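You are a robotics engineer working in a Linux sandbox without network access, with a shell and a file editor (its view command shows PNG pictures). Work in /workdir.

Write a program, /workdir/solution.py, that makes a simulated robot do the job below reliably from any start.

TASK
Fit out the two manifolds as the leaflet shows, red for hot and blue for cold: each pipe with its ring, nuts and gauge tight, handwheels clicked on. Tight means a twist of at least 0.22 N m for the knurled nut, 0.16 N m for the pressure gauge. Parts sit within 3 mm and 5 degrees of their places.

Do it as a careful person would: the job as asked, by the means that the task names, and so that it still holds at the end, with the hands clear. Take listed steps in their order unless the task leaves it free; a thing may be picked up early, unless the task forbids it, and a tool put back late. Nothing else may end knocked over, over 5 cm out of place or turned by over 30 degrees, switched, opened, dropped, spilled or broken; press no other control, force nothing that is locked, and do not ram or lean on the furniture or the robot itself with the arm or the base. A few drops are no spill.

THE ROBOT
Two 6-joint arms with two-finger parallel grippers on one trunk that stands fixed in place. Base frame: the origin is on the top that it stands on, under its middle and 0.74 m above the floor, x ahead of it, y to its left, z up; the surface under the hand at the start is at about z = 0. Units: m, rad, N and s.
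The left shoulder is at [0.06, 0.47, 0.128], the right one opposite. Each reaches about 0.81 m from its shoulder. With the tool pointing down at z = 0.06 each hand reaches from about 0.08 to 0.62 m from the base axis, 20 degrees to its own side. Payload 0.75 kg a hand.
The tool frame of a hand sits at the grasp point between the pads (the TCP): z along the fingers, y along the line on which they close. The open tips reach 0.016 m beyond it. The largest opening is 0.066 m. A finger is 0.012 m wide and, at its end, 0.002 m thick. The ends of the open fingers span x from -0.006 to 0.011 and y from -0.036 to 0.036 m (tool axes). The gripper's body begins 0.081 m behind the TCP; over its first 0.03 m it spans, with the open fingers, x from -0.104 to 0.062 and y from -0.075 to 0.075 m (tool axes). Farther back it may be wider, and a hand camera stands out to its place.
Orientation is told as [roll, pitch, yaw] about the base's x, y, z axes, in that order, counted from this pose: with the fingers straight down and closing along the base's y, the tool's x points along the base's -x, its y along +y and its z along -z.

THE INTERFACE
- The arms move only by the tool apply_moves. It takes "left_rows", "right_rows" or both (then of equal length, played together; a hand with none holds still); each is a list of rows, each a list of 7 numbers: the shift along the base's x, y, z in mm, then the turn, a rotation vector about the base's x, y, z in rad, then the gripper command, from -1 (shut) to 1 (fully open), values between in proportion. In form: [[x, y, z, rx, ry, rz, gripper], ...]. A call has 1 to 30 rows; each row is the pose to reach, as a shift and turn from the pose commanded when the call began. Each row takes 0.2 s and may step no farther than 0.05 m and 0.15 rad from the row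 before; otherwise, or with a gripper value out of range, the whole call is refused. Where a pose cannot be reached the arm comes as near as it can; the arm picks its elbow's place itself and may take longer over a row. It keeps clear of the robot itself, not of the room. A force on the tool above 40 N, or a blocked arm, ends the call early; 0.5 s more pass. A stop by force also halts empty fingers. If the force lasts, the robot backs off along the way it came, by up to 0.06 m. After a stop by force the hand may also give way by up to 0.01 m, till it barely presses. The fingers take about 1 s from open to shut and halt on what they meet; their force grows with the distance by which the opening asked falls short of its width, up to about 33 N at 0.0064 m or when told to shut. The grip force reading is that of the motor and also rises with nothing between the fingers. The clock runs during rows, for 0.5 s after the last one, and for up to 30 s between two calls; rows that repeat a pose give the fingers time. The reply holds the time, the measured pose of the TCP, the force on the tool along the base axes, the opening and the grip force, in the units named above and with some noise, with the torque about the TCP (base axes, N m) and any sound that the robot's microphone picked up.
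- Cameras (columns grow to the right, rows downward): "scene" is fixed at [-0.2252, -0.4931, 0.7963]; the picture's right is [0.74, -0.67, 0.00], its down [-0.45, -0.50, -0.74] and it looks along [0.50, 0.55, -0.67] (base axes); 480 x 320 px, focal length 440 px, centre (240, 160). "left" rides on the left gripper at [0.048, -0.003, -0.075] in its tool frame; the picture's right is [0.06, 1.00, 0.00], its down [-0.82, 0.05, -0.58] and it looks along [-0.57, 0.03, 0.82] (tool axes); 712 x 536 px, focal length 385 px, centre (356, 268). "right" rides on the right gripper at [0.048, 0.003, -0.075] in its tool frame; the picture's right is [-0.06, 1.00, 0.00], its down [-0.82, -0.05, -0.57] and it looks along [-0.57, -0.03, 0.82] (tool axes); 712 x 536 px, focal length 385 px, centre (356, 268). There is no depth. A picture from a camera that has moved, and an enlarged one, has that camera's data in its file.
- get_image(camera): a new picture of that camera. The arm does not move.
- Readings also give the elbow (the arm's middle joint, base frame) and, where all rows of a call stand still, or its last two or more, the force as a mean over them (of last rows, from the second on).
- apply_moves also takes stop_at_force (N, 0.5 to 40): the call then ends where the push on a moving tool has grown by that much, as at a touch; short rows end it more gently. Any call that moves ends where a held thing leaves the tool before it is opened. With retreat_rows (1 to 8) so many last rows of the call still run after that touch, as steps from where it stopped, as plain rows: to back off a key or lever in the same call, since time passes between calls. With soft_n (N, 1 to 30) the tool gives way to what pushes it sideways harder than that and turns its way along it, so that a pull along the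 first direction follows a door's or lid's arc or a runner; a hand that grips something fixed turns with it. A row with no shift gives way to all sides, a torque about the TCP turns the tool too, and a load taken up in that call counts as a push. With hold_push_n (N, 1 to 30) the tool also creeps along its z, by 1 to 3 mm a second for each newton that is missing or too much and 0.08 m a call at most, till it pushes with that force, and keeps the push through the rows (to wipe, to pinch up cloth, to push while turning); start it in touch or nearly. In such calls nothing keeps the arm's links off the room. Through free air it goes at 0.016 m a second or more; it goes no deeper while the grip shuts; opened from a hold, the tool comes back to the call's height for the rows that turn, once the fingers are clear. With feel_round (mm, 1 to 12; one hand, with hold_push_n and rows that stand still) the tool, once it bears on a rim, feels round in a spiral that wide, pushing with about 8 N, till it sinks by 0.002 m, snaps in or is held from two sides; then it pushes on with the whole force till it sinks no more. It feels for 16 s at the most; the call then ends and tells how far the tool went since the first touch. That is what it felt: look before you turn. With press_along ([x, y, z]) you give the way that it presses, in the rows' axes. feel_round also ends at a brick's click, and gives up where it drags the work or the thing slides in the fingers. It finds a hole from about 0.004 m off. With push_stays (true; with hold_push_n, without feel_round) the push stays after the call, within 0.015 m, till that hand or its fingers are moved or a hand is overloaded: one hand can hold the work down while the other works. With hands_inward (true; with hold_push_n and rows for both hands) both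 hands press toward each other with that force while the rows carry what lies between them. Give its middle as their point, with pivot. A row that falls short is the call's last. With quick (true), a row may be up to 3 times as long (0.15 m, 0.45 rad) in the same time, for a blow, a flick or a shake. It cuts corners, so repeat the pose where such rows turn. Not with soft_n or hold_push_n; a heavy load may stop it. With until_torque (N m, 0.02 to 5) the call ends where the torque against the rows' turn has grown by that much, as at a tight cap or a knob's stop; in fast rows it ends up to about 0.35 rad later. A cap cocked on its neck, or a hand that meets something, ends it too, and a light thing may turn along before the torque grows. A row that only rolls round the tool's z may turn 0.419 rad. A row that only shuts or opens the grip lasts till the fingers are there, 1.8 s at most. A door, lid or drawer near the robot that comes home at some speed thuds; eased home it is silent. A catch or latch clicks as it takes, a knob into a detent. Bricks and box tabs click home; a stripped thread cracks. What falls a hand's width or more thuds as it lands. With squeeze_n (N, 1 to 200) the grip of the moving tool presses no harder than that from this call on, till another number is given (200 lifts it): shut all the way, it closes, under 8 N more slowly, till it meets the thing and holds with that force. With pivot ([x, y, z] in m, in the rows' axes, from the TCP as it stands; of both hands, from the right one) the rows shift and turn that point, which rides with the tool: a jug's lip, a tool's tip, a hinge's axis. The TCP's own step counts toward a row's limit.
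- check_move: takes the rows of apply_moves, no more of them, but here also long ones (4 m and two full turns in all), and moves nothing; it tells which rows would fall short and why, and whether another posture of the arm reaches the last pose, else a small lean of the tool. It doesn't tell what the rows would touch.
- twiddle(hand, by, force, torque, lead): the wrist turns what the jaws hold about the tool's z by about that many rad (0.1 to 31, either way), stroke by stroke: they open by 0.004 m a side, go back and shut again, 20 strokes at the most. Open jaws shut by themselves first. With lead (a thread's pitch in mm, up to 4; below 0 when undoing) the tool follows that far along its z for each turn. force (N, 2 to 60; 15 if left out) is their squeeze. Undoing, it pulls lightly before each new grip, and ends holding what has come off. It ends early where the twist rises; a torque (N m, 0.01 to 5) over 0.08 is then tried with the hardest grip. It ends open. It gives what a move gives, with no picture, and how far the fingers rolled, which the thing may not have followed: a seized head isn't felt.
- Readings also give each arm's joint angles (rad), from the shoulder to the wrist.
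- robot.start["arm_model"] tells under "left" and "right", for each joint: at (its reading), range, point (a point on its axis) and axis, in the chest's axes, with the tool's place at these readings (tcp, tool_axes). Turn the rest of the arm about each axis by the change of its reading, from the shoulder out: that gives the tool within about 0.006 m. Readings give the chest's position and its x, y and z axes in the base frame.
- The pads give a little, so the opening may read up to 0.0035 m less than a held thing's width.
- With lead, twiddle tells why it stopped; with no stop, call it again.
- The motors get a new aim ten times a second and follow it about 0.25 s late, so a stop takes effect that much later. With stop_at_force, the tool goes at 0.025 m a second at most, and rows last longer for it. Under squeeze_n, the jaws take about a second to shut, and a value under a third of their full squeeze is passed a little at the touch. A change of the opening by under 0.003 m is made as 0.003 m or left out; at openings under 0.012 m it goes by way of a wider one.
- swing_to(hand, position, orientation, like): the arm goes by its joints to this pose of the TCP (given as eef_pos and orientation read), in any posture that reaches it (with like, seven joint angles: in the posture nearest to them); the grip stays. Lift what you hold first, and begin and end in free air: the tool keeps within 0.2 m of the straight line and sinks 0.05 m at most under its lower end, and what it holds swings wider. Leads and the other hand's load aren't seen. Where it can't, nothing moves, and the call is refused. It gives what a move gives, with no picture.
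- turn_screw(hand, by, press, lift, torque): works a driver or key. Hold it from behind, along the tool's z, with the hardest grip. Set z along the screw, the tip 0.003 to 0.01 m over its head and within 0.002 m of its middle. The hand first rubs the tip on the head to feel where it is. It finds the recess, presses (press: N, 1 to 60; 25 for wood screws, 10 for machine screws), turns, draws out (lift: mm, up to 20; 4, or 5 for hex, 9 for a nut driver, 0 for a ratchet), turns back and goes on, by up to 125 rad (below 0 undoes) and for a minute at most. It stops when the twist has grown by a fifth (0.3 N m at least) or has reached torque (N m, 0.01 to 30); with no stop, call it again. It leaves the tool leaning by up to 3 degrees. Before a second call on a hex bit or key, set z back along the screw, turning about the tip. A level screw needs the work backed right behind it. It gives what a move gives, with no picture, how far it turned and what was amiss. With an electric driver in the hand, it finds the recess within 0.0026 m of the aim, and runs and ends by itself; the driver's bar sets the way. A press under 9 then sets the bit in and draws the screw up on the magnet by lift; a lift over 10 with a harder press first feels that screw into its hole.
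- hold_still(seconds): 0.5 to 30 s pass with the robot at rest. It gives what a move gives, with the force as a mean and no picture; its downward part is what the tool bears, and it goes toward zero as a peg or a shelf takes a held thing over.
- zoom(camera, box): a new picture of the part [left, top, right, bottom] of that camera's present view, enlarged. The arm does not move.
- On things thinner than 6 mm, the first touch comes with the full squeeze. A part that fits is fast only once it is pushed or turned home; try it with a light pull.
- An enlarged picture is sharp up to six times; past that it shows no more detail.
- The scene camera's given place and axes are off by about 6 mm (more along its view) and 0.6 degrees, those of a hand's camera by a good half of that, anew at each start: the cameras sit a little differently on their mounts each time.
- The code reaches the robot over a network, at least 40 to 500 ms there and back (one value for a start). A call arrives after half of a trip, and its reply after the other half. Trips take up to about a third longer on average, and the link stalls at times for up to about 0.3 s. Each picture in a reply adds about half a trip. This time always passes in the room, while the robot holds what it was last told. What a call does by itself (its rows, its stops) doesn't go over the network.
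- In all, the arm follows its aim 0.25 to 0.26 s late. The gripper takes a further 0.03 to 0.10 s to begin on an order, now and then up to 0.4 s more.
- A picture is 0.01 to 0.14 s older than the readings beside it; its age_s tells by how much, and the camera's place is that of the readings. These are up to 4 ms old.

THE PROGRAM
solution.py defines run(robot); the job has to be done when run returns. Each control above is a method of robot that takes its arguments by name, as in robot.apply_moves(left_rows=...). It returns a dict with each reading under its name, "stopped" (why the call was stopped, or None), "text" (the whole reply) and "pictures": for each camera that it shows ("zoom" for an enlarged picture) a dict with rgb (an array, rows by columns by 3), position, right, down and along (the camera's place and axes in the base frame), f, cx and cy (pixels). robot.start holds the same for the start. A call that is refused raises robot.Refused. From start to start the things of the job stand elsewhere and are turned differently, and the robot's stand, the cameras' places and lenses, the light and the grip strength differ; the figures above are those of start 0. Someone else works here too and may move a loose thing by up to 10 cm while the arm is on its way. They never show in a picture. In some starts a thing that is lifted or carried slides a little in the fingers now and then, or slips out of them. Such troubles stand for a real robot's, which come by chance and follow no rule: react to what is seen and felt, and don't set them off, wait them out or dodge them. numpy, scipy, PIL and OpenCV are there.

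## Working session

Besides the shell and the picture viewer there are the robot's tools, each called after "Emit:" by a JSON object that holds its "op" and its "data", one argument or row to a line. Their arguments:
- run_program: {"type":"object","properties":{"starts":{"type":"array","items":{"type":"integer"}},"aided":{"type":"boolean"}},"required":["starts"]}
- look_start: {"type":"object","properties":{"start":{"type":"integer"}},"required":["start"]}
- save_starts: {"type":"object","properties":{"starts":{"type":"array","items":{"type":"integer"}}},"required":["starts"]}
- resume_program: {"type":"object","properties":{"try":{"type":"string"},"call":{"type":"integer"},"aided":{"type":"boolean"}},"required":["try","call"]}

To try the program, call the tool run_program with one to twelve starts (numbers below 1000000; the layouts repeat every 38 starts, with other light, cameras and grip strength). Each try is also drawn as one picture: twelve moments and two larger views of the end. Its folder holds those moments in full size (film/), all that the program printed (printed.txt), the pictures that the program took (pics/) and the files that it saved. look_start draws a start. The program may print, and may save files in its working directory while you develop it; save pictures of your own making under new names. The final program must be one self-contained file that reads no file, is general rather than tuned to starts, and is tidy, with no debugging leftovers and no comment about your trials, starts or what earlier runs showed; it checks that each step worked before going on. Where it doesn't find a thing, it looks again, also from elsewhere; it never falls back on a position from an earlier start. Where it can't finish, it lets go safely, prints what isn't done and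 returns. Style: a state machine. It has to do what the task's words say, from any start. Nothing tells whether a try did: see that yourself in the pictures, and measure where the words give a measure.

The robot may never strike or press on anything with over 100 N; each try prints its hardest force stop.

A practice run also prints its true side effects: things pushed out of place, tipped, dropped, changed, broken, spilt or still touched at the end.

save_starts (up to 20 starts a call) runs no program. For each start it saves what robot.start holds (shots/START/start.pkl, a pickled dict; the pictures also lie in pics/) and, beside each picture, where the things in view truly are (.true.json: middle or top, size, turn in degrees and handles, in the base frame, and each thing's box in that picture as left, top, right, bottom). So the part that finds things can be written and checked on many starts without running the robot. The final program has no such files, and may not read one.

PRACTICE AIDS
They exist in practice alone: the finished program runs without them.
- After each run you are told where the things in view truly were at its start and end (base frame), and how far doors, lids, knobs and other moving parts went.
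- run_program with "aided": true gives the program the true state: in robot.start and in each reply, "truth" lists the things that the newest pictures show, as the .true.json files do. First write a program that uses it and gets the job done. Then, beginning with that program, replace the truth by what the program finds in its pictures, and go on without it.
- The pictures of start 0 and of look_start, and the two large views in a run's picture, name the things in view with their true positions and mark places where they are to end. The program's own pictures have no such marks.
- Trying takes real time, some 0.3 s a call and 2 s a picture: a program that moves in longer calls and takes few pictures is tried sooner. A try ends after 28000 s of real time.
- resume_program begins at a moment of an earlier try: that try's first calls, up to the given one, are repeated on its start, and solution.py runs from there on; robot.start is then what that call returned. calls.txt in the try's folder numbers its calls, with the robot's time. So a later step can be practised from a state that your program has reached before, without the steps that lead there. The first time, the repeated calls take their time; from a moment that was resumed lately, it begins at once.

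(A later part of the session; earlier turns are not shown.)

View /workdir/v/m1.png

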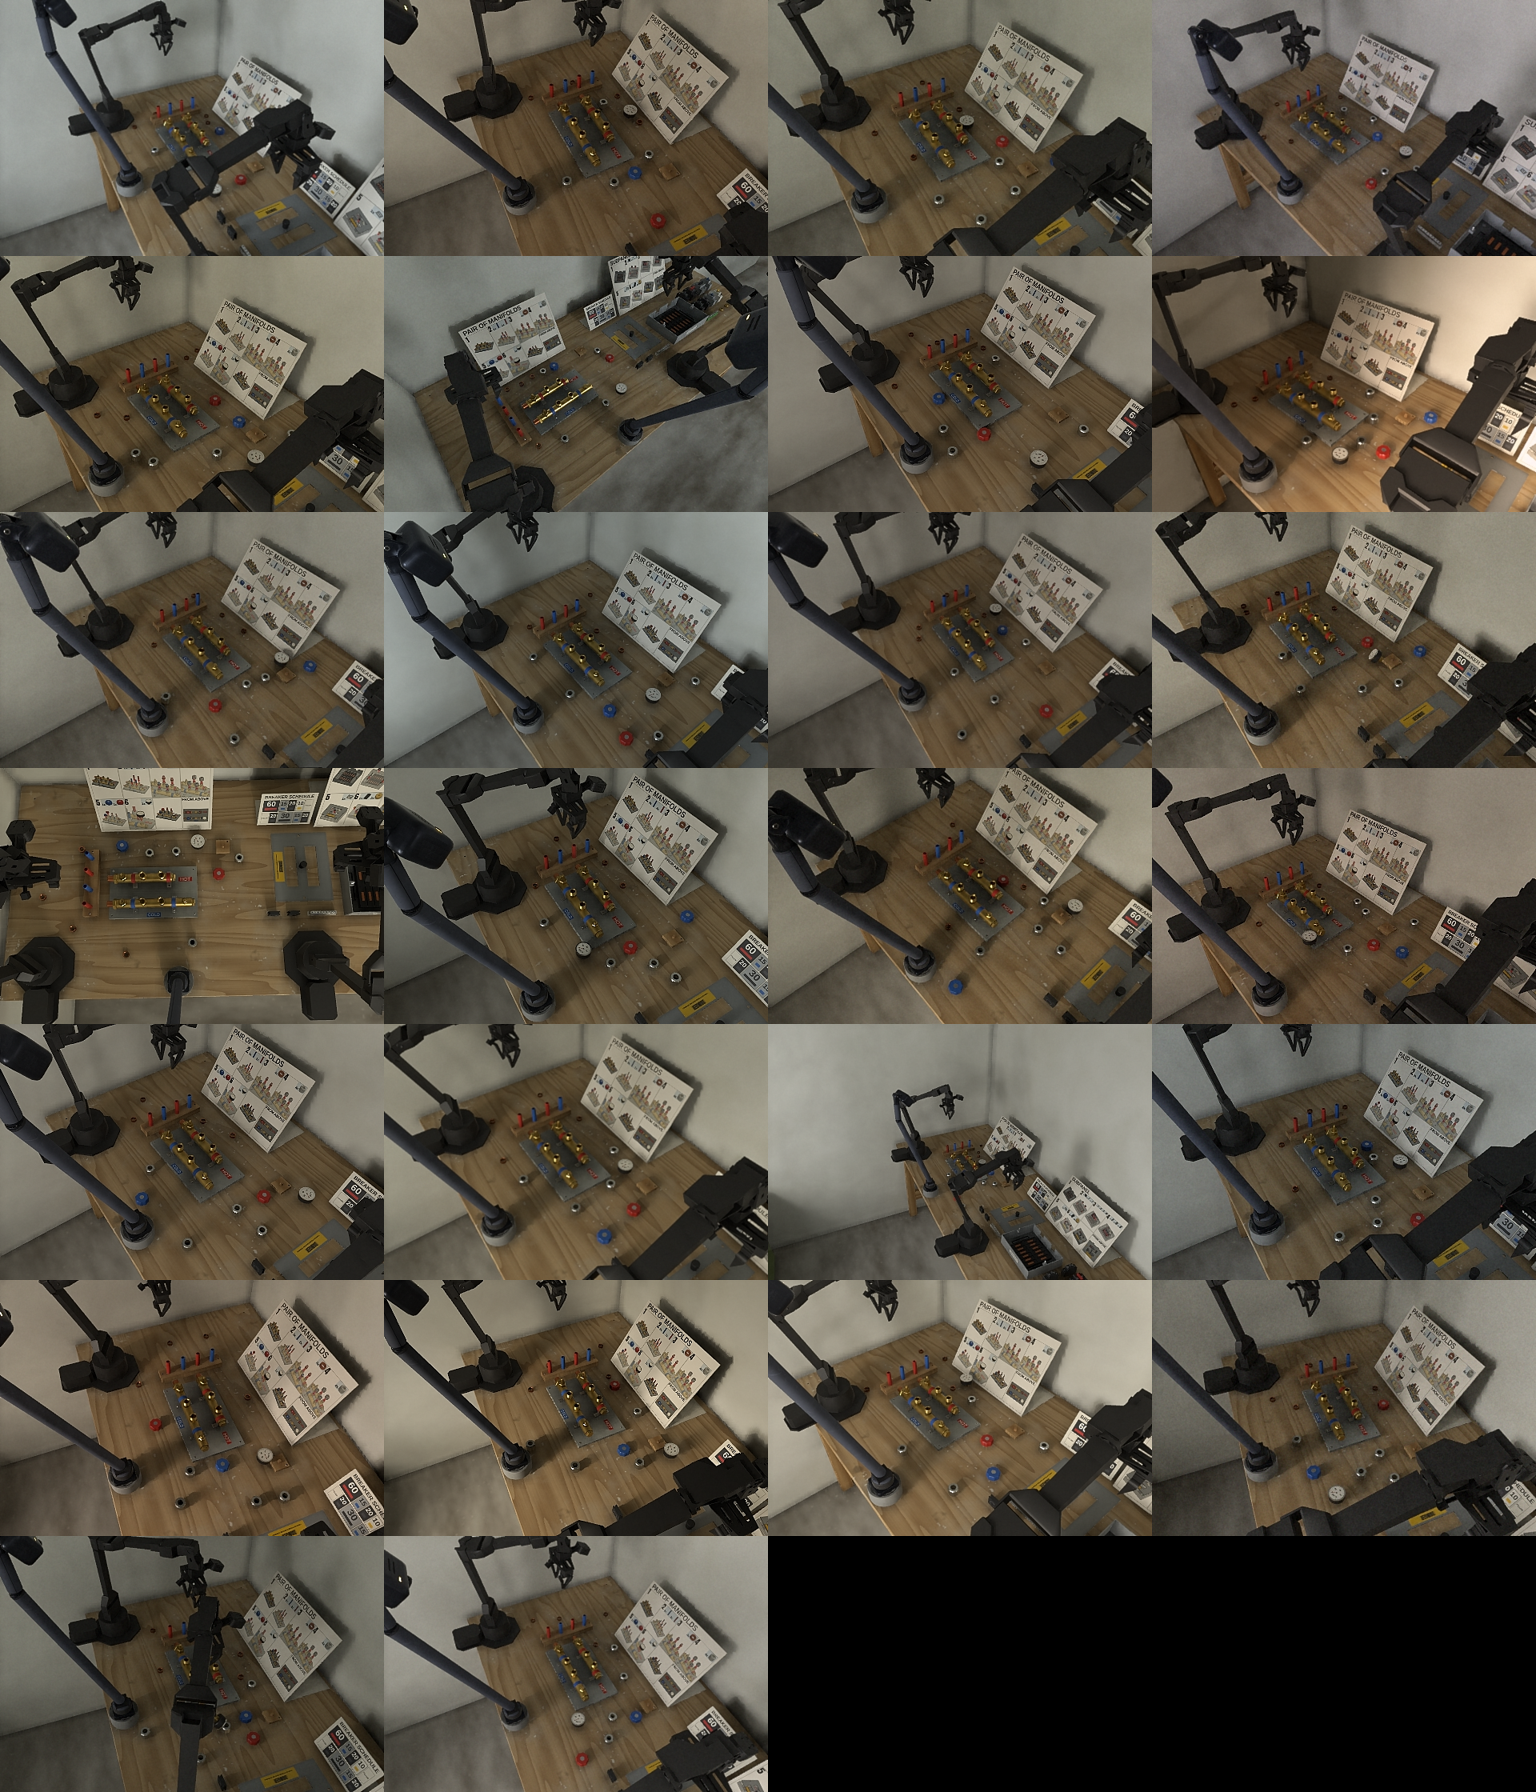

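```bash
cd /workdir; cat > /tmp/a.py <<'E'
import json,pickle,numpy as np,cv2
from collections import Counter
img=np.full((1000,1400,3),255,np.uint8)
def P(x,y): return int(700-y*1000), int(850-x*1000)
col={'copper ring':(0,100,200),'knurled nut':(100,100,100),'valve handwheel':(255,0,0),'pressure gauge':(0,160,0)}
others=Counter()
for i in range(38):
  t=json.load(open(f'shots/{i}/pics/000_scene.true.json'))['things']
  y0=[x['centre'][1] for x in t if x['name']=='pipe stub'][0]
  for x in t:
    if x['tilt'] or (x['name'] in col and x['foot_top_z'][0]>0.001): print(i,x)
    if x['name'] in col:
        cv2.circle(img,P(x['centre'][0],x['centre'][1]-y0+0.365),int(x['size'][0]*500),col[x['name']],1)
    elif x['name']!='pipe stub': others[(x['name'],round(x['centre'][0],2),round(x['centre'][1]-y0,2),tuple(x['size']),x['yaw'])]+=1
for k,v in sorted(others.items()): print(k,v)
for x in (0.265,0.325,0.385,0.445): cv2.circle(img,P(x,0.365),8,(0,0,255),-1)
for g in np.arange(0,0.8,0.1): cv2.putText(img,f'{g:.1f}',P(g,0.69),0,0.5,(0,0,0))
for g in np.arange(-0.6,0.7,0.1): cv2.putText(img,f'{g:.1f}',P(-0.05,g),0,0.5,(0,0,0))
for s in (1,-1): cv2.circle(img,P(0.06,s*0.47),580,(200,200,200),1)
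cv2.imwrite('v/a.png',img[150:950,:1200])
E
python3 /tmp/a.py
```

```text
23 {'name': 'pressure gauge', 'centre': [0.447, 0.017, 0.021], 'size': [0.05, 0.05, 0.038], 'yaw': -9.0, 'tilt': 54, 'foot_top_z': [-0.018, 0.059], 'box': [270, 170, 289, 189]}
27 {'name': 'pressure gauge', 'centre': [0.221, 0.104, 0.031], 'size': [0.05, 0.05, 0.038], 'yaw': 97.0, 'tilt': 0, 'foot_top_z': [0.012, 0.05], 'box': [187, 203, 206, 222]}
36 {'name': 'pressure gauge', 'centre': [0.292, -0.136, 0.031], 'size': [0.05, 0.05, 0.038], 'yaw': -153.0, 'tilt': 130, 'foot_top_z': [-0.008, 0.07], 'box': [267, 222, 283, 242]}
('breaker schedule card', 0.62, -0.72, (0.2, 0.105, 0.118), -90.0) 4
('cable entry', 0.23, -0.73, (0.038, 0.013, 0.034), -90.0) 1
('cable entry', 0.23, -0.72, (0.038, 0.013, 0.034), -90.0) 7
('cable entry', 0.23, -0.66, (0.038, 0.013, 0.034), -90.0) 7
('leaflet', 0.63, -0.25, (0.42, 0.193, 0.265), -86.0) 1
('leaflet', 0.65, -0.23, (0.42, 0.193, 0.265), -90.0) 1
('leaflet', 0.65, -0.18, (0.42, 0.193, 0.265), -90.0) 1
('neutral bar', 0.23, -0.83, (0.014, 0.1, 0.024), 0.0) 6
('subpanel cover', 0.4, -0.78, (0.265, 0.21, 0.031), -180.0) 11
('subpanel cover', 0.4, -0.77, (0.265, 0.21, 0.031), -180.0) 19
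```

View /workdir/v/a.png

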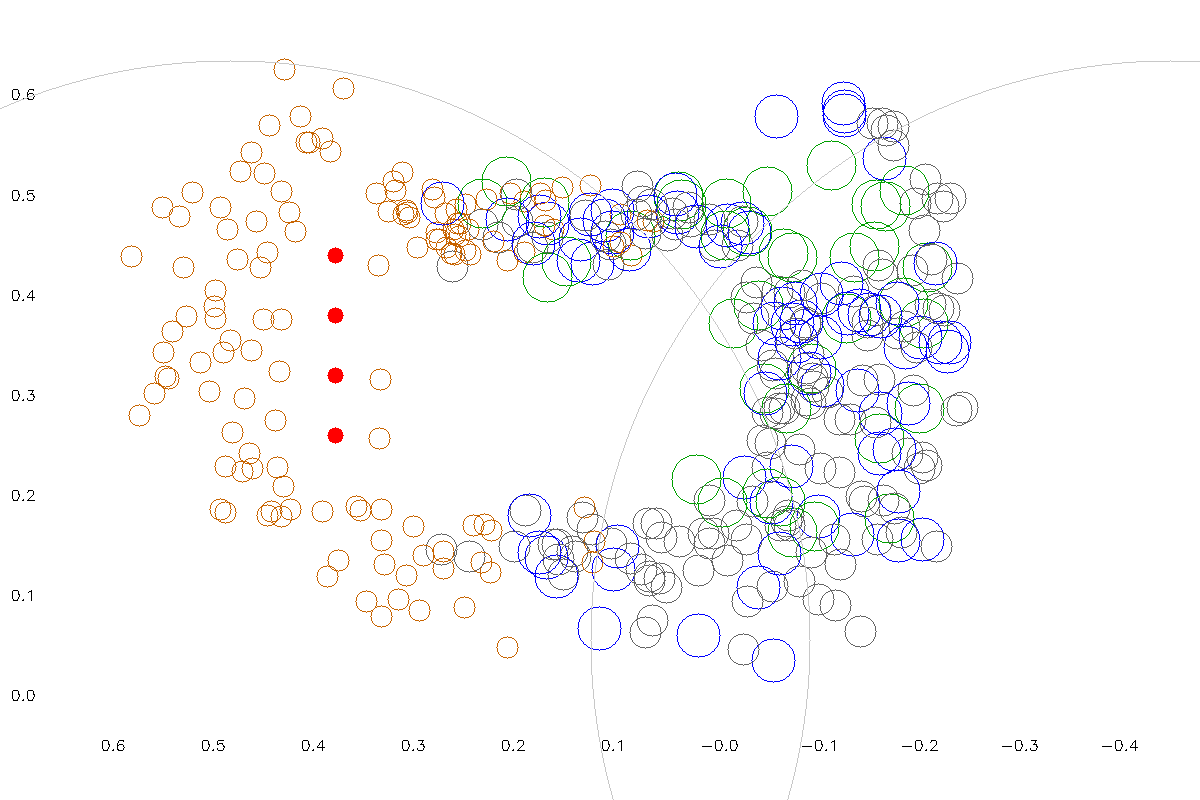

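```bash
cd /workdir
cat > solution.py <<'E'
import numpy as np, time, os, pickle
def run(robot):
    log=[]
    def shot(hand,pos,ori,zoom=None):
        try: robot.swing_to(hand=hand,position=list(pos),orientation=list(ori))
        except robot.Refused as e:
            print('refused',pos,ori,e); return
        r=robot.hold_still(seconds=1.5)
        p=robot.get_image(camera=hand)
        log.append(dict(hand=hand,pos=pos,ori=ori,r=r,p=p))
    rng=np.random.default_rng(0)
    for pos,ori in [((.25,.14,.22),(0,0,0)),((.27,.12,.16),(0,0,0)),((.27,.04,.16),(0,0,0)),((.27,.2,.16),(0,0,0)),((.36,.14,.16),(0,0,0)),
        ((.3,.2,.17),(0,0,-.8)),((.3,.2,.17),(0,0,-1.57)),((.3,.1,.17),(0,0,-1.57)),((.38,.15,.17),(0,0,-2.3)),((.38,.12,.2),(0,0,-3.1)),
        ((.3,.1,.2),(0,0,.8)),((.32,.08,.2),(0,0,1.57)),((.32,.2,.2),(0,0,1.57)),((.28,.3,.2),(0,0,0)),((.3,.14,.25),(0,.5,0)),((.3,.14,.18),(0,.5,-1.)),
        ((.2,.2,.13),(0,-.4,-.6)),((.25,.25,.14),(0,-.5,-1.0)),((.15,.1,.15),(0,0,0)),((.3,.2,.33),(0,.3,-1)),((.42,.3,.2),(0,0,-2.)),((.25,.45,.2),(0,0,-1.)),((.3,.3,.25),(0,0,0))]:
        shot('left',pos,ori)
    sc=[]
    for yaw in (0.83,-0.74,-2.3):
        robot.swing_to(hand='left',position=[.2,.1,.2],orientation=[0,0,yaw])
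        r=robot.hold_still(seconds=1.)
        p=robot.zoom(camera='scene',box=[80,20,320,180])
        sc.append((r,p))
    for g in (0.5,0,-0.5,-1):
        r=robot.apply_moves(left_rows=[[0,0,0,0,0,0,g]]*3)
        p=robot.get_image(camera='left')
        sc.append((r,p))
    sc.append((r,robot.zoom(camera='scene',box=[80,20,320,180])))
    robot.swing_to(hand='left',position=[.3,.45,.25],orientation=[0,0,0])
    for pos,ori in [((.25,-.1,.22),(0,0,0.8)),((.25,-.05,.2),(0,0,1.57)),((.3,0,.16),(0,0,1.57)),((.3,0,.16),(0,-.4,1.2)),((.2,0,.16),(0,0,0.5)),((.36,-.05,.2),(0,0,2.)),((.4,-.15,.2),(0,0,2.))]:
        shot('right',pos,ori)
    pickle.dump(dict(log=log,sc=sc,start=robot.start),open('data.pkl','wb'))
E
```

```text
(no output)
```

Emit:
{"op": "run_program", "data": {
  "starts": [0],
  "aided": true
}}

```text
start 0: the program ran to its end; ended at 153 s after 107 calls; force stops 0; side effects: none; picture: runs/007_start0/film.png
truly, at the start (base frame, m): pipe stub middle [0.265, 0.315, 0.044], turned -90.0 degrees; copper ring middle [0.214, 0.367, 0.005], turned -176.0 degrees; pipe stub middle [0.385, 0.315, 0.044], turned -90.0 degrees; copper ring middle [0.262, 0.271, 0.005], turned -174.0 degrees; pipe stub middle [0.445, 0.315, 0.044], turned -90.0 degrees; copper ring middle [0.099, 0.284, 0.005], turned 104.0 degrees; pipe stub middle [0.325, 0.315, 0.044], turned -90.0 degrees; copper ring middle [0.499, 0.126, 0.005], turned -166.0 degrees; knurled nut middle [0.114, -0.122, 0.013], turned -5.0 degrees; knurled nut middle [0.409, -0.127, 0.013], turned -133.0 degrees; knurled nut middle [0.167, -0.053, 0.013], turned -20.0 degrees; knurled nut middle [0.494, -0.293, 0.013], turned 101.0 degrees; valve handwheel middle [0.143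, 0.104, 0.01], turned 97.0 degrees; valve handwheel middle [0.451, 0.021, 0.01], turned -101.0 degrees; pressure gauge middle [0.312, -0.114, 0.019], turned 99.0 degrees; subpanel cover middle [0.403, -0.46, 0.016], turned -180.0 degrees
truly, at the end (base frame, m): pipe stub middle [0.265, 0.315, 0.044], turned -90.0 degrees; copper ring middle [0.214, 0.367, 0.005], turned -176.0 degrees; pipe stub middle [0.385, 0.315, 0.044], turned -90.0 degrees; copper ring middle [0.262, 0.271, 0.005], turned -174.0 degrees; pipe stub middle [0.445, 0.315, 0.044], turned -90.0 degrees; copper ring middle [0.099, 0.284, 0.005], turned 104.0 degrees; pipe stub middle [0.325, 0.315, 0.044], turned -90.0 degrees; copper ring middle [0.499, 0.126, 0.005], turned -166.0 degrees; knurled nut middle [0.114, -0.122, 0.013], turned -5.0 degrees; knurled nut middle [0.409, -0.127, 0.013], turned -133.0 degrees; knurled nut middle [0.167, -0.053, 0.013], turned -20.0 degrees; valve handwheel middle [0.143, 0.104, 0.01], turned 97.0 degrees; valve handwheel middle [0.451, 0.021, 0.01], turned -101.0 degrees; pressure gauge middle [0.312, -0.114, 0.019], turned 99.0 degrees; cable entry middle [0.225, -0.34, 0.017], turned -90.0 degrees; leaflet middle [0.634, 0.071, 0.133], turned -93.0 degrees
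refused (0.3, 0.2, 0.33) (0, 0.3, -1) it found no way there; nothing moved
```

```bash
cd /workdir; d=$(ls -d runs/* | tail -1); echo $d; cat $d/printed.txt; python3 -c "
import pickle,numpy as np
from PIL import Image
D=pickle.load(open('$d/data.pkl','rb'))
ims=[np.array(Image.fromarray(l['p']['pictures'][l['hand']]['rgb']).resize((320,241))) for l in D['log']]
while len(ims)%5: ims.append(ims[0]*0)
Image.fromarray(np.vstack([np.hstack(ims[i:i+5]) for i in range(0,len(ims),5)])).save('v/a.png')
ims=[p['pictures']['zoom']['rgb'] for r,p in D['sc'] if 'zoom' in p['pictures']]
Image.fromarray(np.vstack([np.hstack(ims[i:i+2]) for i in range(0,len(ims),2)])).resize((1440,960)).save('v/b.png')
for l in D['log']: print(l['pos'],l['ori'],np.round((np.array(l['r'][l['hand']+'_eef_pos'])-l['pos'])*1000,1),l['r'][l['hand']+'_orientation'])
"
```

```text
runs/007_start0
refused (0.3, 0.2, 0.33) (0, 0.3, -1) it found no way there; nothing moved
(0.25, 0.14, 0.22) (0, 0, 0) [-0.8  2.8 -4.6] [0.014, 0.005, 0.0]
(0.27, 0.12, 0.16) (0, 0, 0) [-1.4 -0.1 -1.8] [0.004, 0.0, 0.002]
(0.27, 0.04, 0.16) (0, 0, 0) [-0.2  2.  -6.2] [0.01, 0.003, 0.0]
(0.27, 0.2, 0.16) (0, 0, 0) [ -0.5  -0.7 -10.7] [0.026, 0.018, 0.002]
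(0.36, 0.14, 0.16) (0, 0, 0) [-2.3  1.  -5.9] [0.009, 0.005, 0.002]
(0.3, 0.2, 0.17) (0, 0, -0.8) [  1.6   0.1 -11.8] [0.002, 0.038, -0.796]
(0.3, 0.2, 0.17) (0, 0, -1.57) [  0.9   0.  -12. ] [-0.025, 0.03, -1.565]
(0.3, 0.1, 0.17) (0, 0, -1.57) [ 0.1  2.  -5.6] [-0.009, 0.014, -1.571]
(0.38, 0.15, 0.17) (0, 0, -2.3) [-2.4  0.4 -6.4] [-0.018, 0.003, -2.297]
(0.38, 0.12, 0.2) (0, 0, -3.1) [-0.2  1.5 -6. ] [-0.014, -0.01, -3.094]
(0.3, 0.1, 0.2) (0, 0, 0.8) [  1.6  -0.3 -17.1] [0.042, -0.009, 0.799]
(0.32, 0.08, 0.2) (0, 0, 1.57) [-1.8  0.5 -6.2] [0.007, -0.014, 1.562]
(0.32, 0.2, 0.2) (0, 0, 1.57) [  0.4  -2.  -12.7] [0.023, -0.028, 1.571]
(0.28, 0.3, 0.2) (0, 0, 0) [ 0.7 -1.3 -7.3] [0.019, 0.024, 0.005]
(0.3, 0.14, 0.25) (0, 0.5, 0) [ 0.8  0.9 -5. ] [0.01, 0.508, 0.009]
(0.3, 0.14, 0.18) (0, 0.5, -1.0) [ 1.2 -0.5 -2.2] [-0.003, 0.501, -0.993]
(0.2, 0.2, 0.13) (0, -0.4, -0.6) [ 0.1  1.  -7.5] [0.017, -0.377, -0.607]
(0.25, 0.25, 0.14) (0, -0.5, -1.0) [-0.9 -0.2 -5.9] [-0.005, -0.478, -0.998]
(0.15, 0.1, 0.15) (0, 0, 0) [ 0.1  3.  -4.4] [0.012, 0.005, -0.002]
(0.42, 0.3, 0.2) (0, 0, -2.0) [-2.2 -0.1 -5.6] [-0.014, 0.002, -2.002]
(0.25, 0.45, 0.2) (0, 0, -1.0) [ 1.8 -0.3 -3. ] [-0.012, 0.01, -1.0]
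(0.3, 0.3, 0.25) (0, 0, 0) [-1.2  1.6 -3.9] [0.007, 0.007, -0.002]
(0.25, -0.1, 0.22) (0, 0, 0.8) [-1.3 -2.4 -5.4] [-0.004, 0.02, 0.803]
(0.25, -0.05, 0.2) (0, 0, 1.57) [-0.4 -1.8 -5.9] [0.009, 0.016, 1.566]
(0.3, 0, 0.16) (0, 0, 1.57) [-1.5 -0.9 -6.9] [0.009, 0.012, 1.569]
(0.3, 0, 0.16) (0, -0.4, 1.2) [ -0.6   0.4 -23. ] [0.003, -0.353, 1.202]
(0.2, 0, 0.16) (0, 0, 0.5) [ 0.3 -1.9 -6.6] [-0.005, 0.01, 0.505]
(0.36, -0.05, 0.2) (0, 0, 2.0) [-1.1 -0.4 -7.4] [0.016, 0.007, 1.995]
(0.4, -0.15, 0.2) (0, 0, 2.0) [  1.    2.5 -20.1] [0.043, 0.012, 1.995]
```

View /workdir/v/a.png

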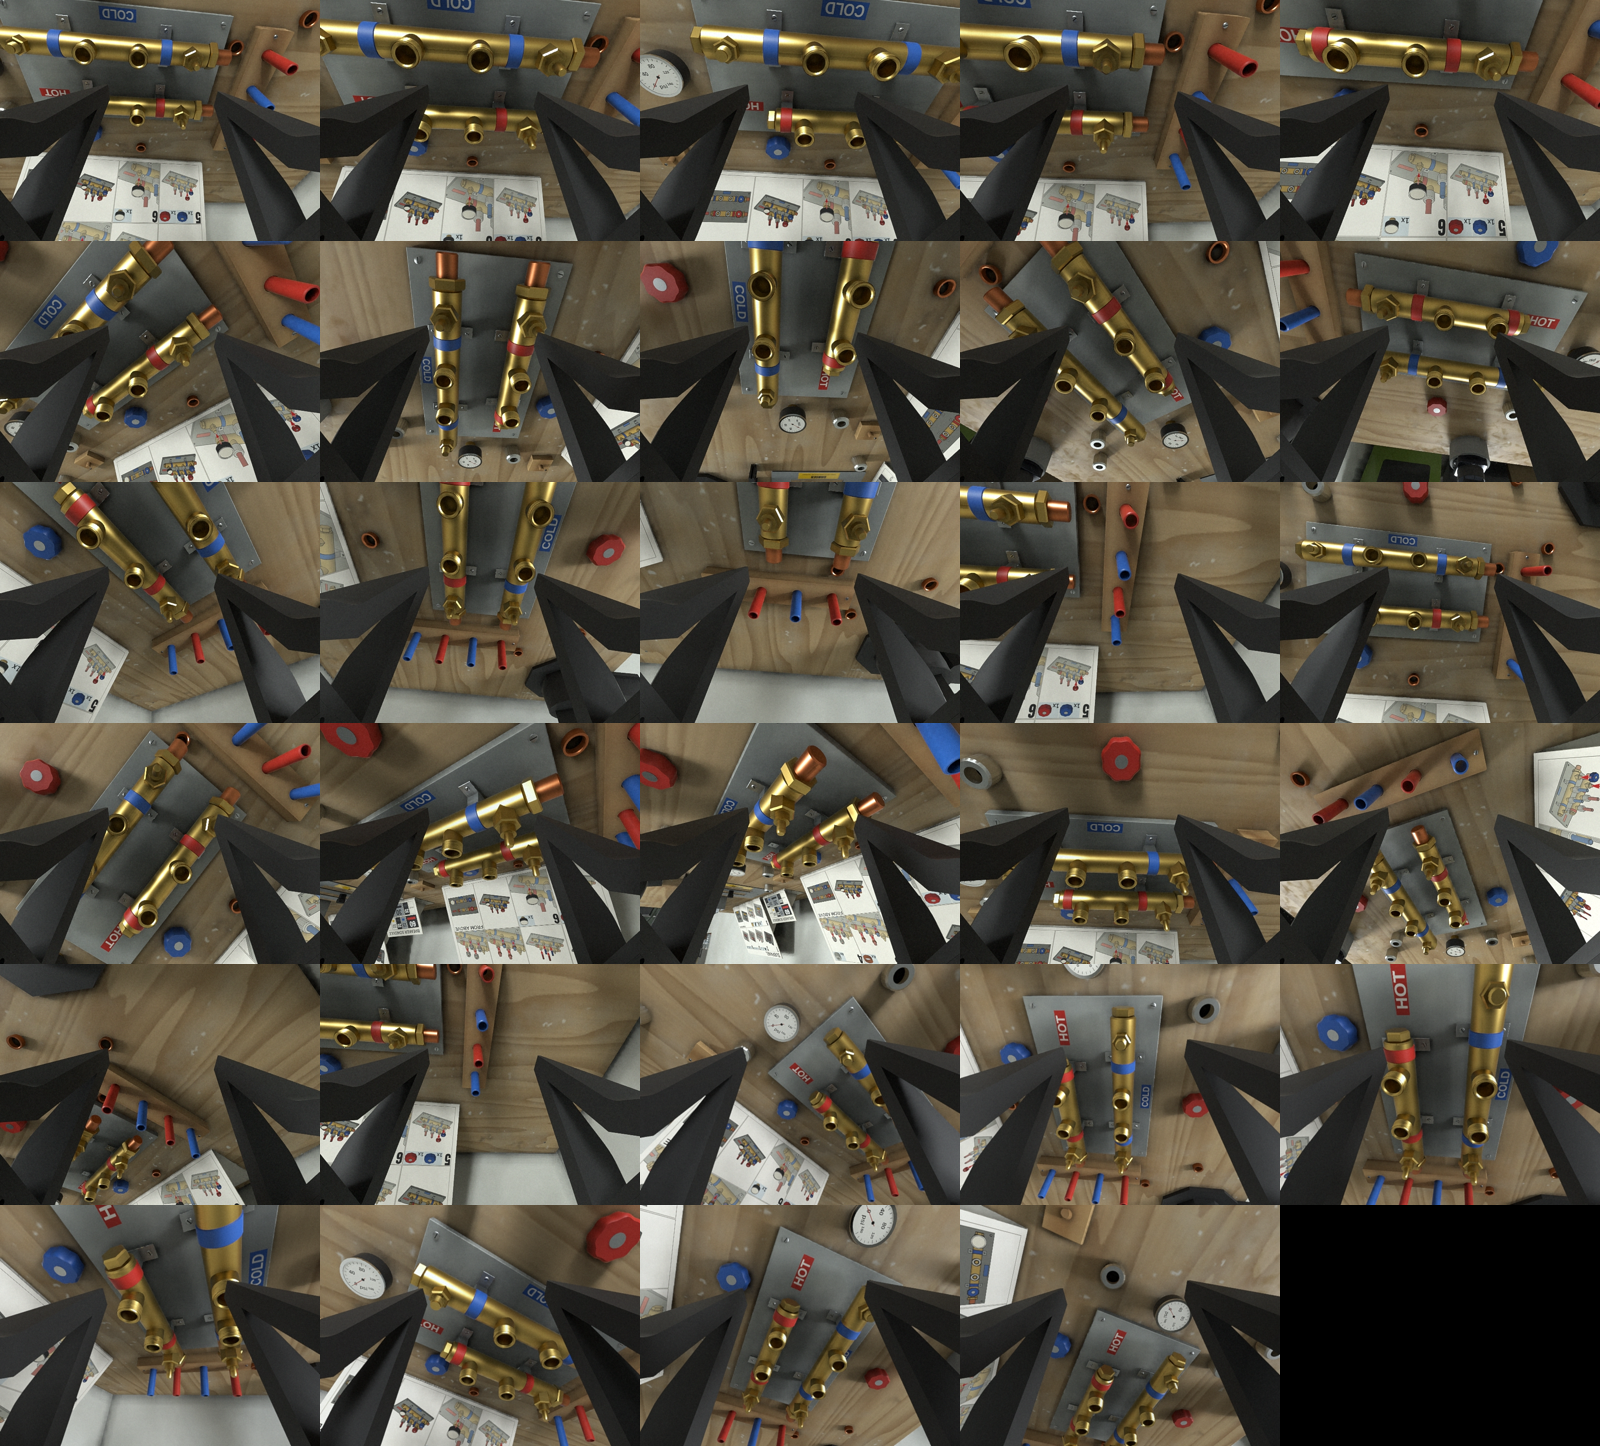

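View /workdir/v/b.png

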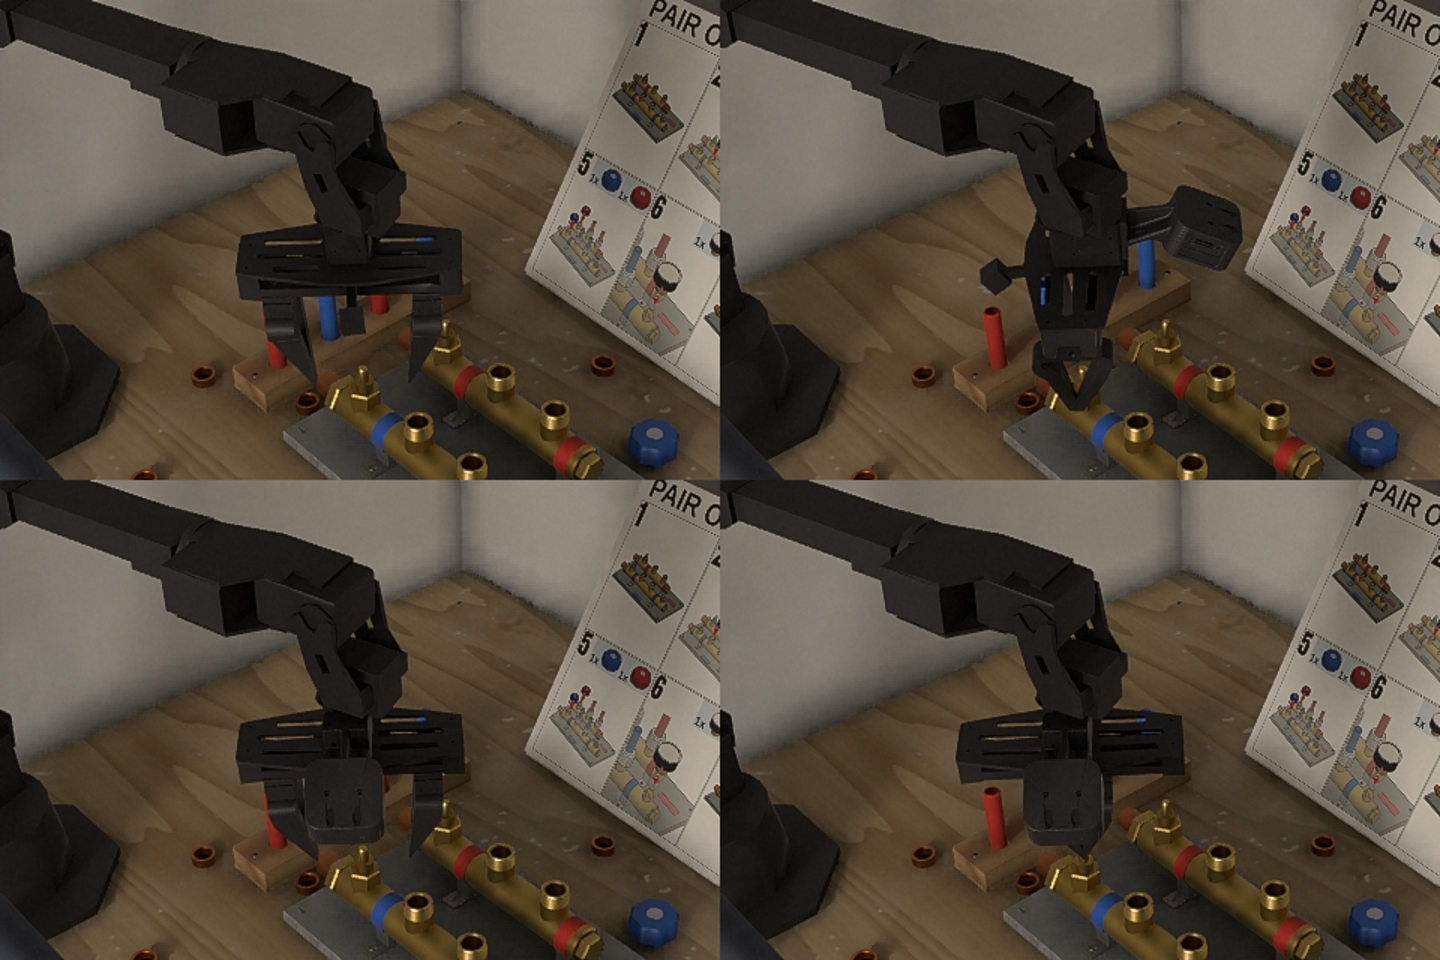

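```bash
cd /workdir; mkdir -p dev; cat > dev/sfm.py <<'E'
import pickle,numpy as np,cv2,itertools
from scipy.spatial.transform import Rotation as Rot
from scipy.optimize import least_squares
from scipy.sparse import lil_matrix
D=pickle.load(open('runs/007_start0/data.pkl','rb'))
L=D['log']
pics=[l['p']['pictures'][l['hand']] for l in L]
def RT(p): return np.array([p['right'],p['down'],p['along']]).T, np.array(p['position'])
masks={}
for h in ('left','right'):
    st=np.array([p['rgb'].max(2) for p,l in zip(pics,L) if l['hand']==h])
    m=(np.median(st,0)<75).astype(np.uint8); m[:170]=0
    masks[h]=255*(1-cv2.dilate(m,np.ones((15,15))))
sift=cv2.SIFT_create(4000,contrastThreshold=0.012)
F=[]
for p,l in zip(pics,L):
    g=cv2.cvtColor(p['rgb'],cv2.COLOR_RGB2GRAY)
    k,d=sift.detectAndCompute(cv2.GaussianBlur(g,(0,0),0.6),masks[l['hand']])
    d=np.sqrt(d/d.sum(1,keepdims=True))
    F.append((np.array([x.pt for x in k]),d.astype(np.float32)))
print([len(f[0]) for f in F])
f=385.1;K=np.array([[f,0,355.5],[0,f,267.5],[0,0,1]])
par={}
def find(a):
    while par.setdefault(a,a)!=a: a=par[a]
    return a
bf=cv2.BFMatcher()
for i,j in itertools.combinations(range(len(F)),2):
    m=[a for a,b in bf.knnMatch(F[i][1],F[j][1],k=2) if a.distance<0.8*b.distance]
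    if len(m)<15: continue
    a=F[i][0][[x.queryIdx for x in m]];b=F[j][0][[x.trainIdx for x in m]]
    # coarse gate: rays must nearly meet
    Ri,ti=RT(pics[i]);Rj,tj=RT(pics[j])
    da=np.c_[(a-K[:2,2])/f,np.ones(len(a))]@Ri.T;db=np.c_[(b-K[:2,2])/f,np.ones(len(a))]@Rj.T
    Pa=ti+da*((0.02-ti[2])/np.minimum(da[:,2],-.2))[:,None];Pb=tj+db*((0.02-tj[2])/np.minimum(db[:,2],-.2))[:,None]
    ok=np.linalg.norm(Pa-Pb,axis=1)<0.1
    if ok.sum()<15: continue
    m=[x for x,o in zip(m,ok) if o];a=a[ok];b=b[ok]
    E,inl=cv2.findEssentialMat(a,b,K,cv2.RANSAC,0.999,1.0)
    if inl is None or inl.sum()<14: continue
    for x,o in zip(m,inl.ravel()):
        if o: par[find((i,x.queryIdx))]=find((j,x.trainIdx))
tr={}
for k in list(par): tr.setdefault(find(k),[]).append(k)
tr=[t for t in tr.values() if len(t)>=3 and len(set(a for a,b in t))==len(t)]
print(len(tr),np.bincount([a for t in tr for a,b in t]))
obs=np.array([(k,a,*F[a][0][b]) for k,t in enumerate(tr) for a,b in t])
pickle.dump(obs,open('dev/obs.pkl','wb'))
E
time python3 dev/sfm.py
```

```text
[1625, 1466, 1615, 1353, 1382, 1482, 1163, 1201, 1279, 1334, 1292, 1072, 870, 1073, 1178, 1086, 1763, 1557, 1235, 1516, 1094, 1234, 1203, 881, 879, 694, 1282, 916, 932]
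902 [376 346 318 260 279 239  91  97  48  43 143  78  37 171 190  98 113  32
 185 106 125 158 169 106 102  60 223  89  11]
real	0m10.248s
user	0m14.543s
sys	0m0.479s
```

```bash
cd /workdir; cat > dev/ba.py <<'E'
import pickle,numpy as np,cv2
from scipy.spatial.transform import Rotation as Rot
import scipy.sparse as sp, scipy.sparse.linalg as spl
D=pickle.load(open('runs/007_start0/data.pkl','rb'));L=D['log']
pics=[l['p']['pictures'][l['hand']] for l in L]
obs=pickle.load(open('dev/obs.pkl','rb'))
pi=obs[:,0].astype(int);ci=obs[:,1].astype(int);uv=obs[:,2:]-[355.5,267.5]
R0=Rot.from_matrix([np.array([p['right'],p['down'],p['along']]).T for p in pics]).as_matrix();T0=np.array([p['position'] for p in pics])
R=R0.copy();T=T0.copy();f=385.1;k1=0;c=np.zeros(2)
n=pi.max()+1;nc=len(R)
d=np.einsum('nij,nj->ni',R[ci],np.c_[uv/f,np.ones(len(uv))]);P0=T[ci]+d*((0.02-T[ci,2])/np.minimum(d[:,2],-.2))[:,None]
X=np.array([np.median(P0[pi==k],0) for k in range(n)]);X0=X.copy()
def skew(v):
    S=np.zeros(v.shape[:-1]+(3,3));S[...,0,1]=-v[...,2];S[...,0,2]=v[...,1];S[...,1,0]=v[...,2];S[...,1,2]=-v[...,0];S[...,2,0]=-v[...,1];S[...,2,1]=v[...,0];return S
for it in range(70):
    W=X[pi]-T[ci];Q=np.einsum('nji,nj->ni',R[ci],W);Q[:,2]=np.maximum(Q[:,2],.03);x=Q[:,:2]/Q[:,2:]
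    r2=(x**2).sum(1,keepdims=True)
    r=f*x*(1+k1*r2)+c-uv;e=np.linalg.norm(r,axis=1);s=max(0.4,20*0.85**it);w=np.sqrt(1/(1+(e/s)**2))/s
    A=np.zeros((len(x),2,3));A[:,0,0]=A[:,1,1]=f/Q[:,2];A[:,:,2]=-f*x/Q[:,2:]
    JX=A@R[ci].transpose(0,2,1);Jr=JX@skew(W)
    Ji=np.concatenate([x[:,:,None],(f*x*r2)[:,:,None],np.tile(np.eye(2),(len(x),1,1))],2)*(it>45)
    J=np.concatenate([JX,-JX,Jr,Ji],2)*w[:,None,None]
    cols=np.concatenate([pi[:,None]*3+np.arange(3),3*n+ci[:,None]*6+np.arange(6),np.tile(3*n+6*nc+np.arange(4),(len(x),1))],1)
    Js=sp.csr_matrix((J.ravel(),(np.repeat(np.arange(2*len(x)),13),np.repeat(cols,2,0).ravel())),shape=(2*len(x),3*n+6*nc+4))
    pw=np.r_[np.full(3*n,1/1.**2),np.tile([1/.01**2]*3+[1/.07**2]*3,nc),[1e-3,1,1e-2,1e-2]]
    pr=np.r_[(X-X0).ravel(),np.c_[T-T0,Rot.from_matrix(R@R0.transpose(0,2,1)).as_rotvec()].ravel(),[f-385.1,k1,*c]]
    H=Js.T@Js+sp.diags(pw+np.r_[np.full(3*n,1e3*.8**it),np.zeros(6*nc+4)]);g=Js.T@(r*w[:,None]).ravel()+pw*pr
    dx=-spl.spsolve(H.tocsc(),g)
    X+=dx[:3*n].reshape(-1,3);dc=dx[3*n:-4].reshape(-1,6);T+=dc[:,:3];R=Rot.from_rotvec(dc[:,3:]).as_matrix()@R
    f+=dx[-4];k1+=dx[-3];c+=dx[-2:]
    if it%9==0 or it==69: print(it,np.median(e),(e<1).mean(),f,k1,c)
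good=np.array([np.mean(e[pi==k]<1)>.9 for k in range(n)])
Y=X[good];m=np.abs(Y[:,2])<0.03
best=0;rng=np.random.default_rng(0)
for _ in range(3000):
    s=Y[m][rng.choice(m.sum(),3,replace=False)];co=np.linalg.lstsq(np.c_[s[:,:2],np.ones(3)],s[:,2],rcond=None)[0];inl=np.abs(np.c_[Y[:,:2],np.ones(len(Y))]@co-Y[:,2])<.0007
    if inl.sum()>best: best=inl.sum();bi=inl
co=np.linalg.lstsq(np.c_[Y[bi,:2],np.ones(best)],Y[bi,2],rcond=None)[0];print(best,co)
nrm=np.array([-co[0],-co[1],1]);nrm/=np.linalg.norm(nrm);Ra=Rot.align_vectors([[0,0,1]],[nrm])[0].as_matrix()
o=np.array([.3,.15,co@[.3,.15,1]]);o2=np.array([.3,.15,0])
X=(X-o)@Ra.T+o2;T=(T-o)@Ra.T+o2;R=Ra@R
pickle.dump((R,T,X[good]),open('dev/poses.pkl','wb'))
for i in range(nc): print(i,np.round((T[i]-T0[i])*1000,1),np.round(np.degrees(Rot.from_matrix(R[i]@R0[i].T).as_rotvec()),2),(e[ci==i]<1).sum())
E
time python3 dev/ba.py
```

```text
0 9.959396164742023 0.07174470067551829 385.1 0.0 [0. 0.]
9 0.37234319821182527 0.8395061728395061 385.1 0.0 [0. 0.]
18 0.2930966501673346 0.8851618914511996 385.1 0.0 [0. 0.]
27 0.21537042466738812 0.8737479617982763 385.1 0.0 [0. 0.]
36 0.20971504410816497 0.8721174004192872 385.1 0.0 [0. 0.]
45 0.20941488729951 0.8714185883997205 385.1 0.0 [0. 0.]
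54 0.20959997595209776 0.8732820871185651 385.9544305036088 0.0008274638362040738 [0.12689788 0.80004408]
63 0.20989987213237604 0.872816212438854 386.01575005257206 0.0008708609727729599 [0.13752336 0.84162403]
69 0.20967240011499239 0.8732820871185651 386.0145912511199 0.0008499262793525296 [0.14088291 0.84016602]
253 [ 1.55925348 -0.13518134 -0.82578807]
0 [608.5 -56.3 154.2] [ 5.68 56.94  0.21] 338
1 [547.4 -52.5 164.8] [ 5.49 57.02 -0.19] 315
2 [540.  -54.4 162.5] [ 5.55 56.91  0.16] 294
3 [543.3 -50.5 170.2] [ 5.59 57.24 -0.59] 238
4 [502.1 -50.6  89.9] [ 5.96 57.45 -0.31] 242
5 [532.8 -46.8 130. ] [ 6.07 57.46 -0.7 ] 217
6 [520.7 -43.2 102.9] [ 6.31 57.34 -0.81] 74
7 [521.6 -45.4  97.7] [ 6.22 57.08 -0.34] 74
8 [471.4 -41.8   2.1] [ 6.77 57.25 -0.57] 31
9 [485.9 -45.4 -36.2] [ 6.88 56.92 -0.1 ] 33
10 [543.1 -55.8 103.1] [ 5.71 56.79  0.07] 125
11 [529.9 -55.1  51.7] [ 5.87 56.43  0.32] 60
12 [528.  -50.9  55.1] [ 5.83 57.18 -0.13] 30
13 [581.1 -50.5 143. ] [ 6.2  57.78 -0.48] 149
14 [601.3 -59.3  49.6] [ 7.6  57.64 -0.46] 162
15 [544.  -52.6  87.1] [ 6.68 56.2  -0.63] 77
16 [541.5 -46.1 272.6] [ 3.94 57.57 -0.46] 108
17 [515.3 -40.2 215.9] [ 5.16 58.78 -1.08] 26
18 [598.  -53.8 273.9] [ 4.66 57.21 -0.1 ] 167
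19 [491.  -40.3 -29.9] [ 7.21 58.32 -0.73] 93
20 [599.8 -42.9 162.4] [ 7.06 59.53 -0.55] 114
21 [619.5 -53.8 102.7] [ 6.54 57.96 -0.  ] 140
22 [592.  -45.6 118.4] [ 1.43 54.01  4.16] 154
23 [559.2 -38.3 106.1] [ 1.64 53.74  3.88] 82
24 [500.2 -33.9  86.5] [ 1.23 54.02  3.62] 79
25 [479.9 -36.1 121.9] [ 2.01 53.75  5.21] 45
26 [564.7 -44.4 203.1] [ 2.34 53.44  3.94] 197
27 [494.4 -32.4  -1.9] [ 0.38 54.63  3.39] 74
28 [460.2 -34.7 -34.3] [ 0.87 54.    4.6 ] 11
real	0m17.968s
user	0m17.420s
sys	0m0.731s
```

```bash
cd /workdir; sed -i 's/Y=X\[good\];m=np.abs(Y\[:,2\])<0.03/Y=X[good\&(X[:,0]<.52)];m=np.abs(Y[:,2])<0.05/; s/\*(it>45)/*0/' dev/ba.py; python3 dev/ba.py | tail -31; cat > /tmp/a.py <<'E'
import pickle,numpy as np,cv2
D=pickle.load(open('runs/007_start0/data.pkl','rb'));L=D['log']
pics=[l['p']['pictures'][l['hand']] for l in L]
R,T,X=pickle.load(open('dev/poses.pkl','rb'))
print(np.histogram(X[X[:,0]<.5,2],bins=np.arange(-.005,.09,.002)))
# ortho-rectified views at given heights
def ortho(i,z,x0=.19,x1=.48,y0=-.06,y1=.36,s=3000):
    yy,xx=np.meshgrid(y1-np.arange(int((y1-y0)*s))/s,x1-np.arange(int((x1-x0)*s))/s)
    Q=(np.stack([xx,yy,xx*0+z],-1)-T[i])@R[i]
    return cv2.remap(pics[i]['rgb'],(Q[...,0]/Q[...,2]*385.1+355.5).astype('f'),(Q[...,1]/Q[...,2]*385.1+267.5).astype('f'),cv2.INTER_CUBIC)
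im=ortho(14,0.012)
for x in np.arange(.2,.48,.02): cv2.putText(im,f'{x:.2f}',(0,int((.48-x)*3000)+4),0,.4,(255,255,0)); cv2.line(im,(35,int((.48-x)*3000)),(1260,int((.48-x)*3000)),(0,120,120))
for y in np.arange(-.04,.36,.02): cv2.putText(im,f'{y:.2f}',(int((.36-y)*3000)-14,12),0,.4,(255,255,0)); cv2.line(im,(int((.36-y)*3000),15),(int((.36-y)*3000),870),(0,120,120))
cv2.imwrite('v/a.png',im[...,::-1])
E
python3 /tmp/a.py
```

```text
69 0.20950380237463107 0.8721174004192872 385.1 0.0 [0. 0.]
53 [-0.07045728 -0.04640429  0.03091178]
0 [-21.5 -16.7  -8.8] [ 3.14 -4.22  0.52] 338
1 [-20.6 -15.2  -9.8] [ 3.17 -4.14  0.1 ] 315
2 [-22.7 -17.3 -12.5] [ 3.04 -4.24  0.42] 293
3 [-17.7 -13.3  -6.8] [ 3.46 -3.94 -0.18] 238
4 [-18.9 -17.3  -6. ] [ 3.63 -3.77  0.24] 241
5 [-17.8 -11.3  -1.7] [ 3.97 -3.73 -0.04] 215
6 [-15.7  -9.1   1.9] [ 4.27 -3.91 -0.02] 73
7 [-18.7 -11.3  -2. ] [ 3.94 -4.16  0.32] 74
8 [-13.6 -12.4   4.7] [ 4.51 -4.06  0.4 ] 32
9 [-12.3 -16.4   2.9] [ 4.33 -4.41  0.83] 33
10 [-18.9 -20.   -9.7] [ 3.16 -4.4   0.41] 124
11 [-16.4 -21.2  -8. ] [ 3.15 -4.83  0.72] 61
12 [-10.9 -17.5  -3.6] [ 3.4  -4.14  0.32] 30
13 [-15.6 -12.7  -1.8] [ 3.94 -3.41  0.21] 149
14 [-20.7 -22.7  -5.7] [ 5.05 -3.59  0.9 ] 161
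15 [-21.6 -17.1  -2.8] [ 4.4  -5.02  0.34] 77
16 [-18.2  -6.7  -7.9] [ 2.11 -3.59 -0.89] 108
17 [-15.7  -3.6  -3.2] [ 3.48 -2.41 -0.84] 26
18 [-20.6 -11.8  -9.8] [ 2.45 -3.94 -0.24] 167
19 [-10.9 -11.   11.2] [ 4.99 -2.97  0.47] 93
20 [-13.5  -4.1   8.8] [ 4.79 -1.68  0.54] 114
21 [-16.9 -15.4  -0.1] [ 3.99 -3.22  0.77] 139
22 [-15.8  -7.7 -22.8] [-2.44 -7.06  1.75] 154
23 [-17.7  -1.9 -19. ] [-2.15 -7.39  1.63] 82
24 [-16.2  -0.5 -17.4] [-2.35 -7.12  1.21] 78
25 [-11.7  -2.6 -19.2] [-2.51 -7.33  2.91] 47
26 [-14.7  -5.4 -26.6] [-1.56 -7.62  2.02] 198
27 [-20.1  -1.4 -13. ] [-2.92 -6.56  0.59] 73
28 [-23.8  -6.2 -11.5] [-3.12 -7.16  1.85] 11
(array([14,  9, 54,  9,  5,  3,  2,  0,  1,  0,  0,  0,  1, 12,  9,  1,  0,
        0,  0,  0,  0,  0,  1,  1,  2,  0,  0,  0,  4,  2,  2,  0,  0,  2,
        0,  0,  0,  0,  0,  0,  0,  0,  0,  0,  0,  0,  0]), array([-0.005, -0.003, -0.001,  0.001,  0.003,  0.005,  0.007,  0.009,
        0.011,  0.013,  0.015,  0.017,  0.019,  0.021,  0.023,  0.025,
        0.027,  0.029,  0.031,  0.033,  0.035,  0.037,  0.039,  0.041,
        0.043,  0.045,  0.047,  0.049,  0.051,  0.053,  0.055,  0.057,
        0.059,  0.061,  0.063,  0.065,  0.067,  0.069,  0.071,  0.073,
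        0.075,  0.077,  0.079,  0.081,  0.083,  0.085,  0.087,  0.089]))
```

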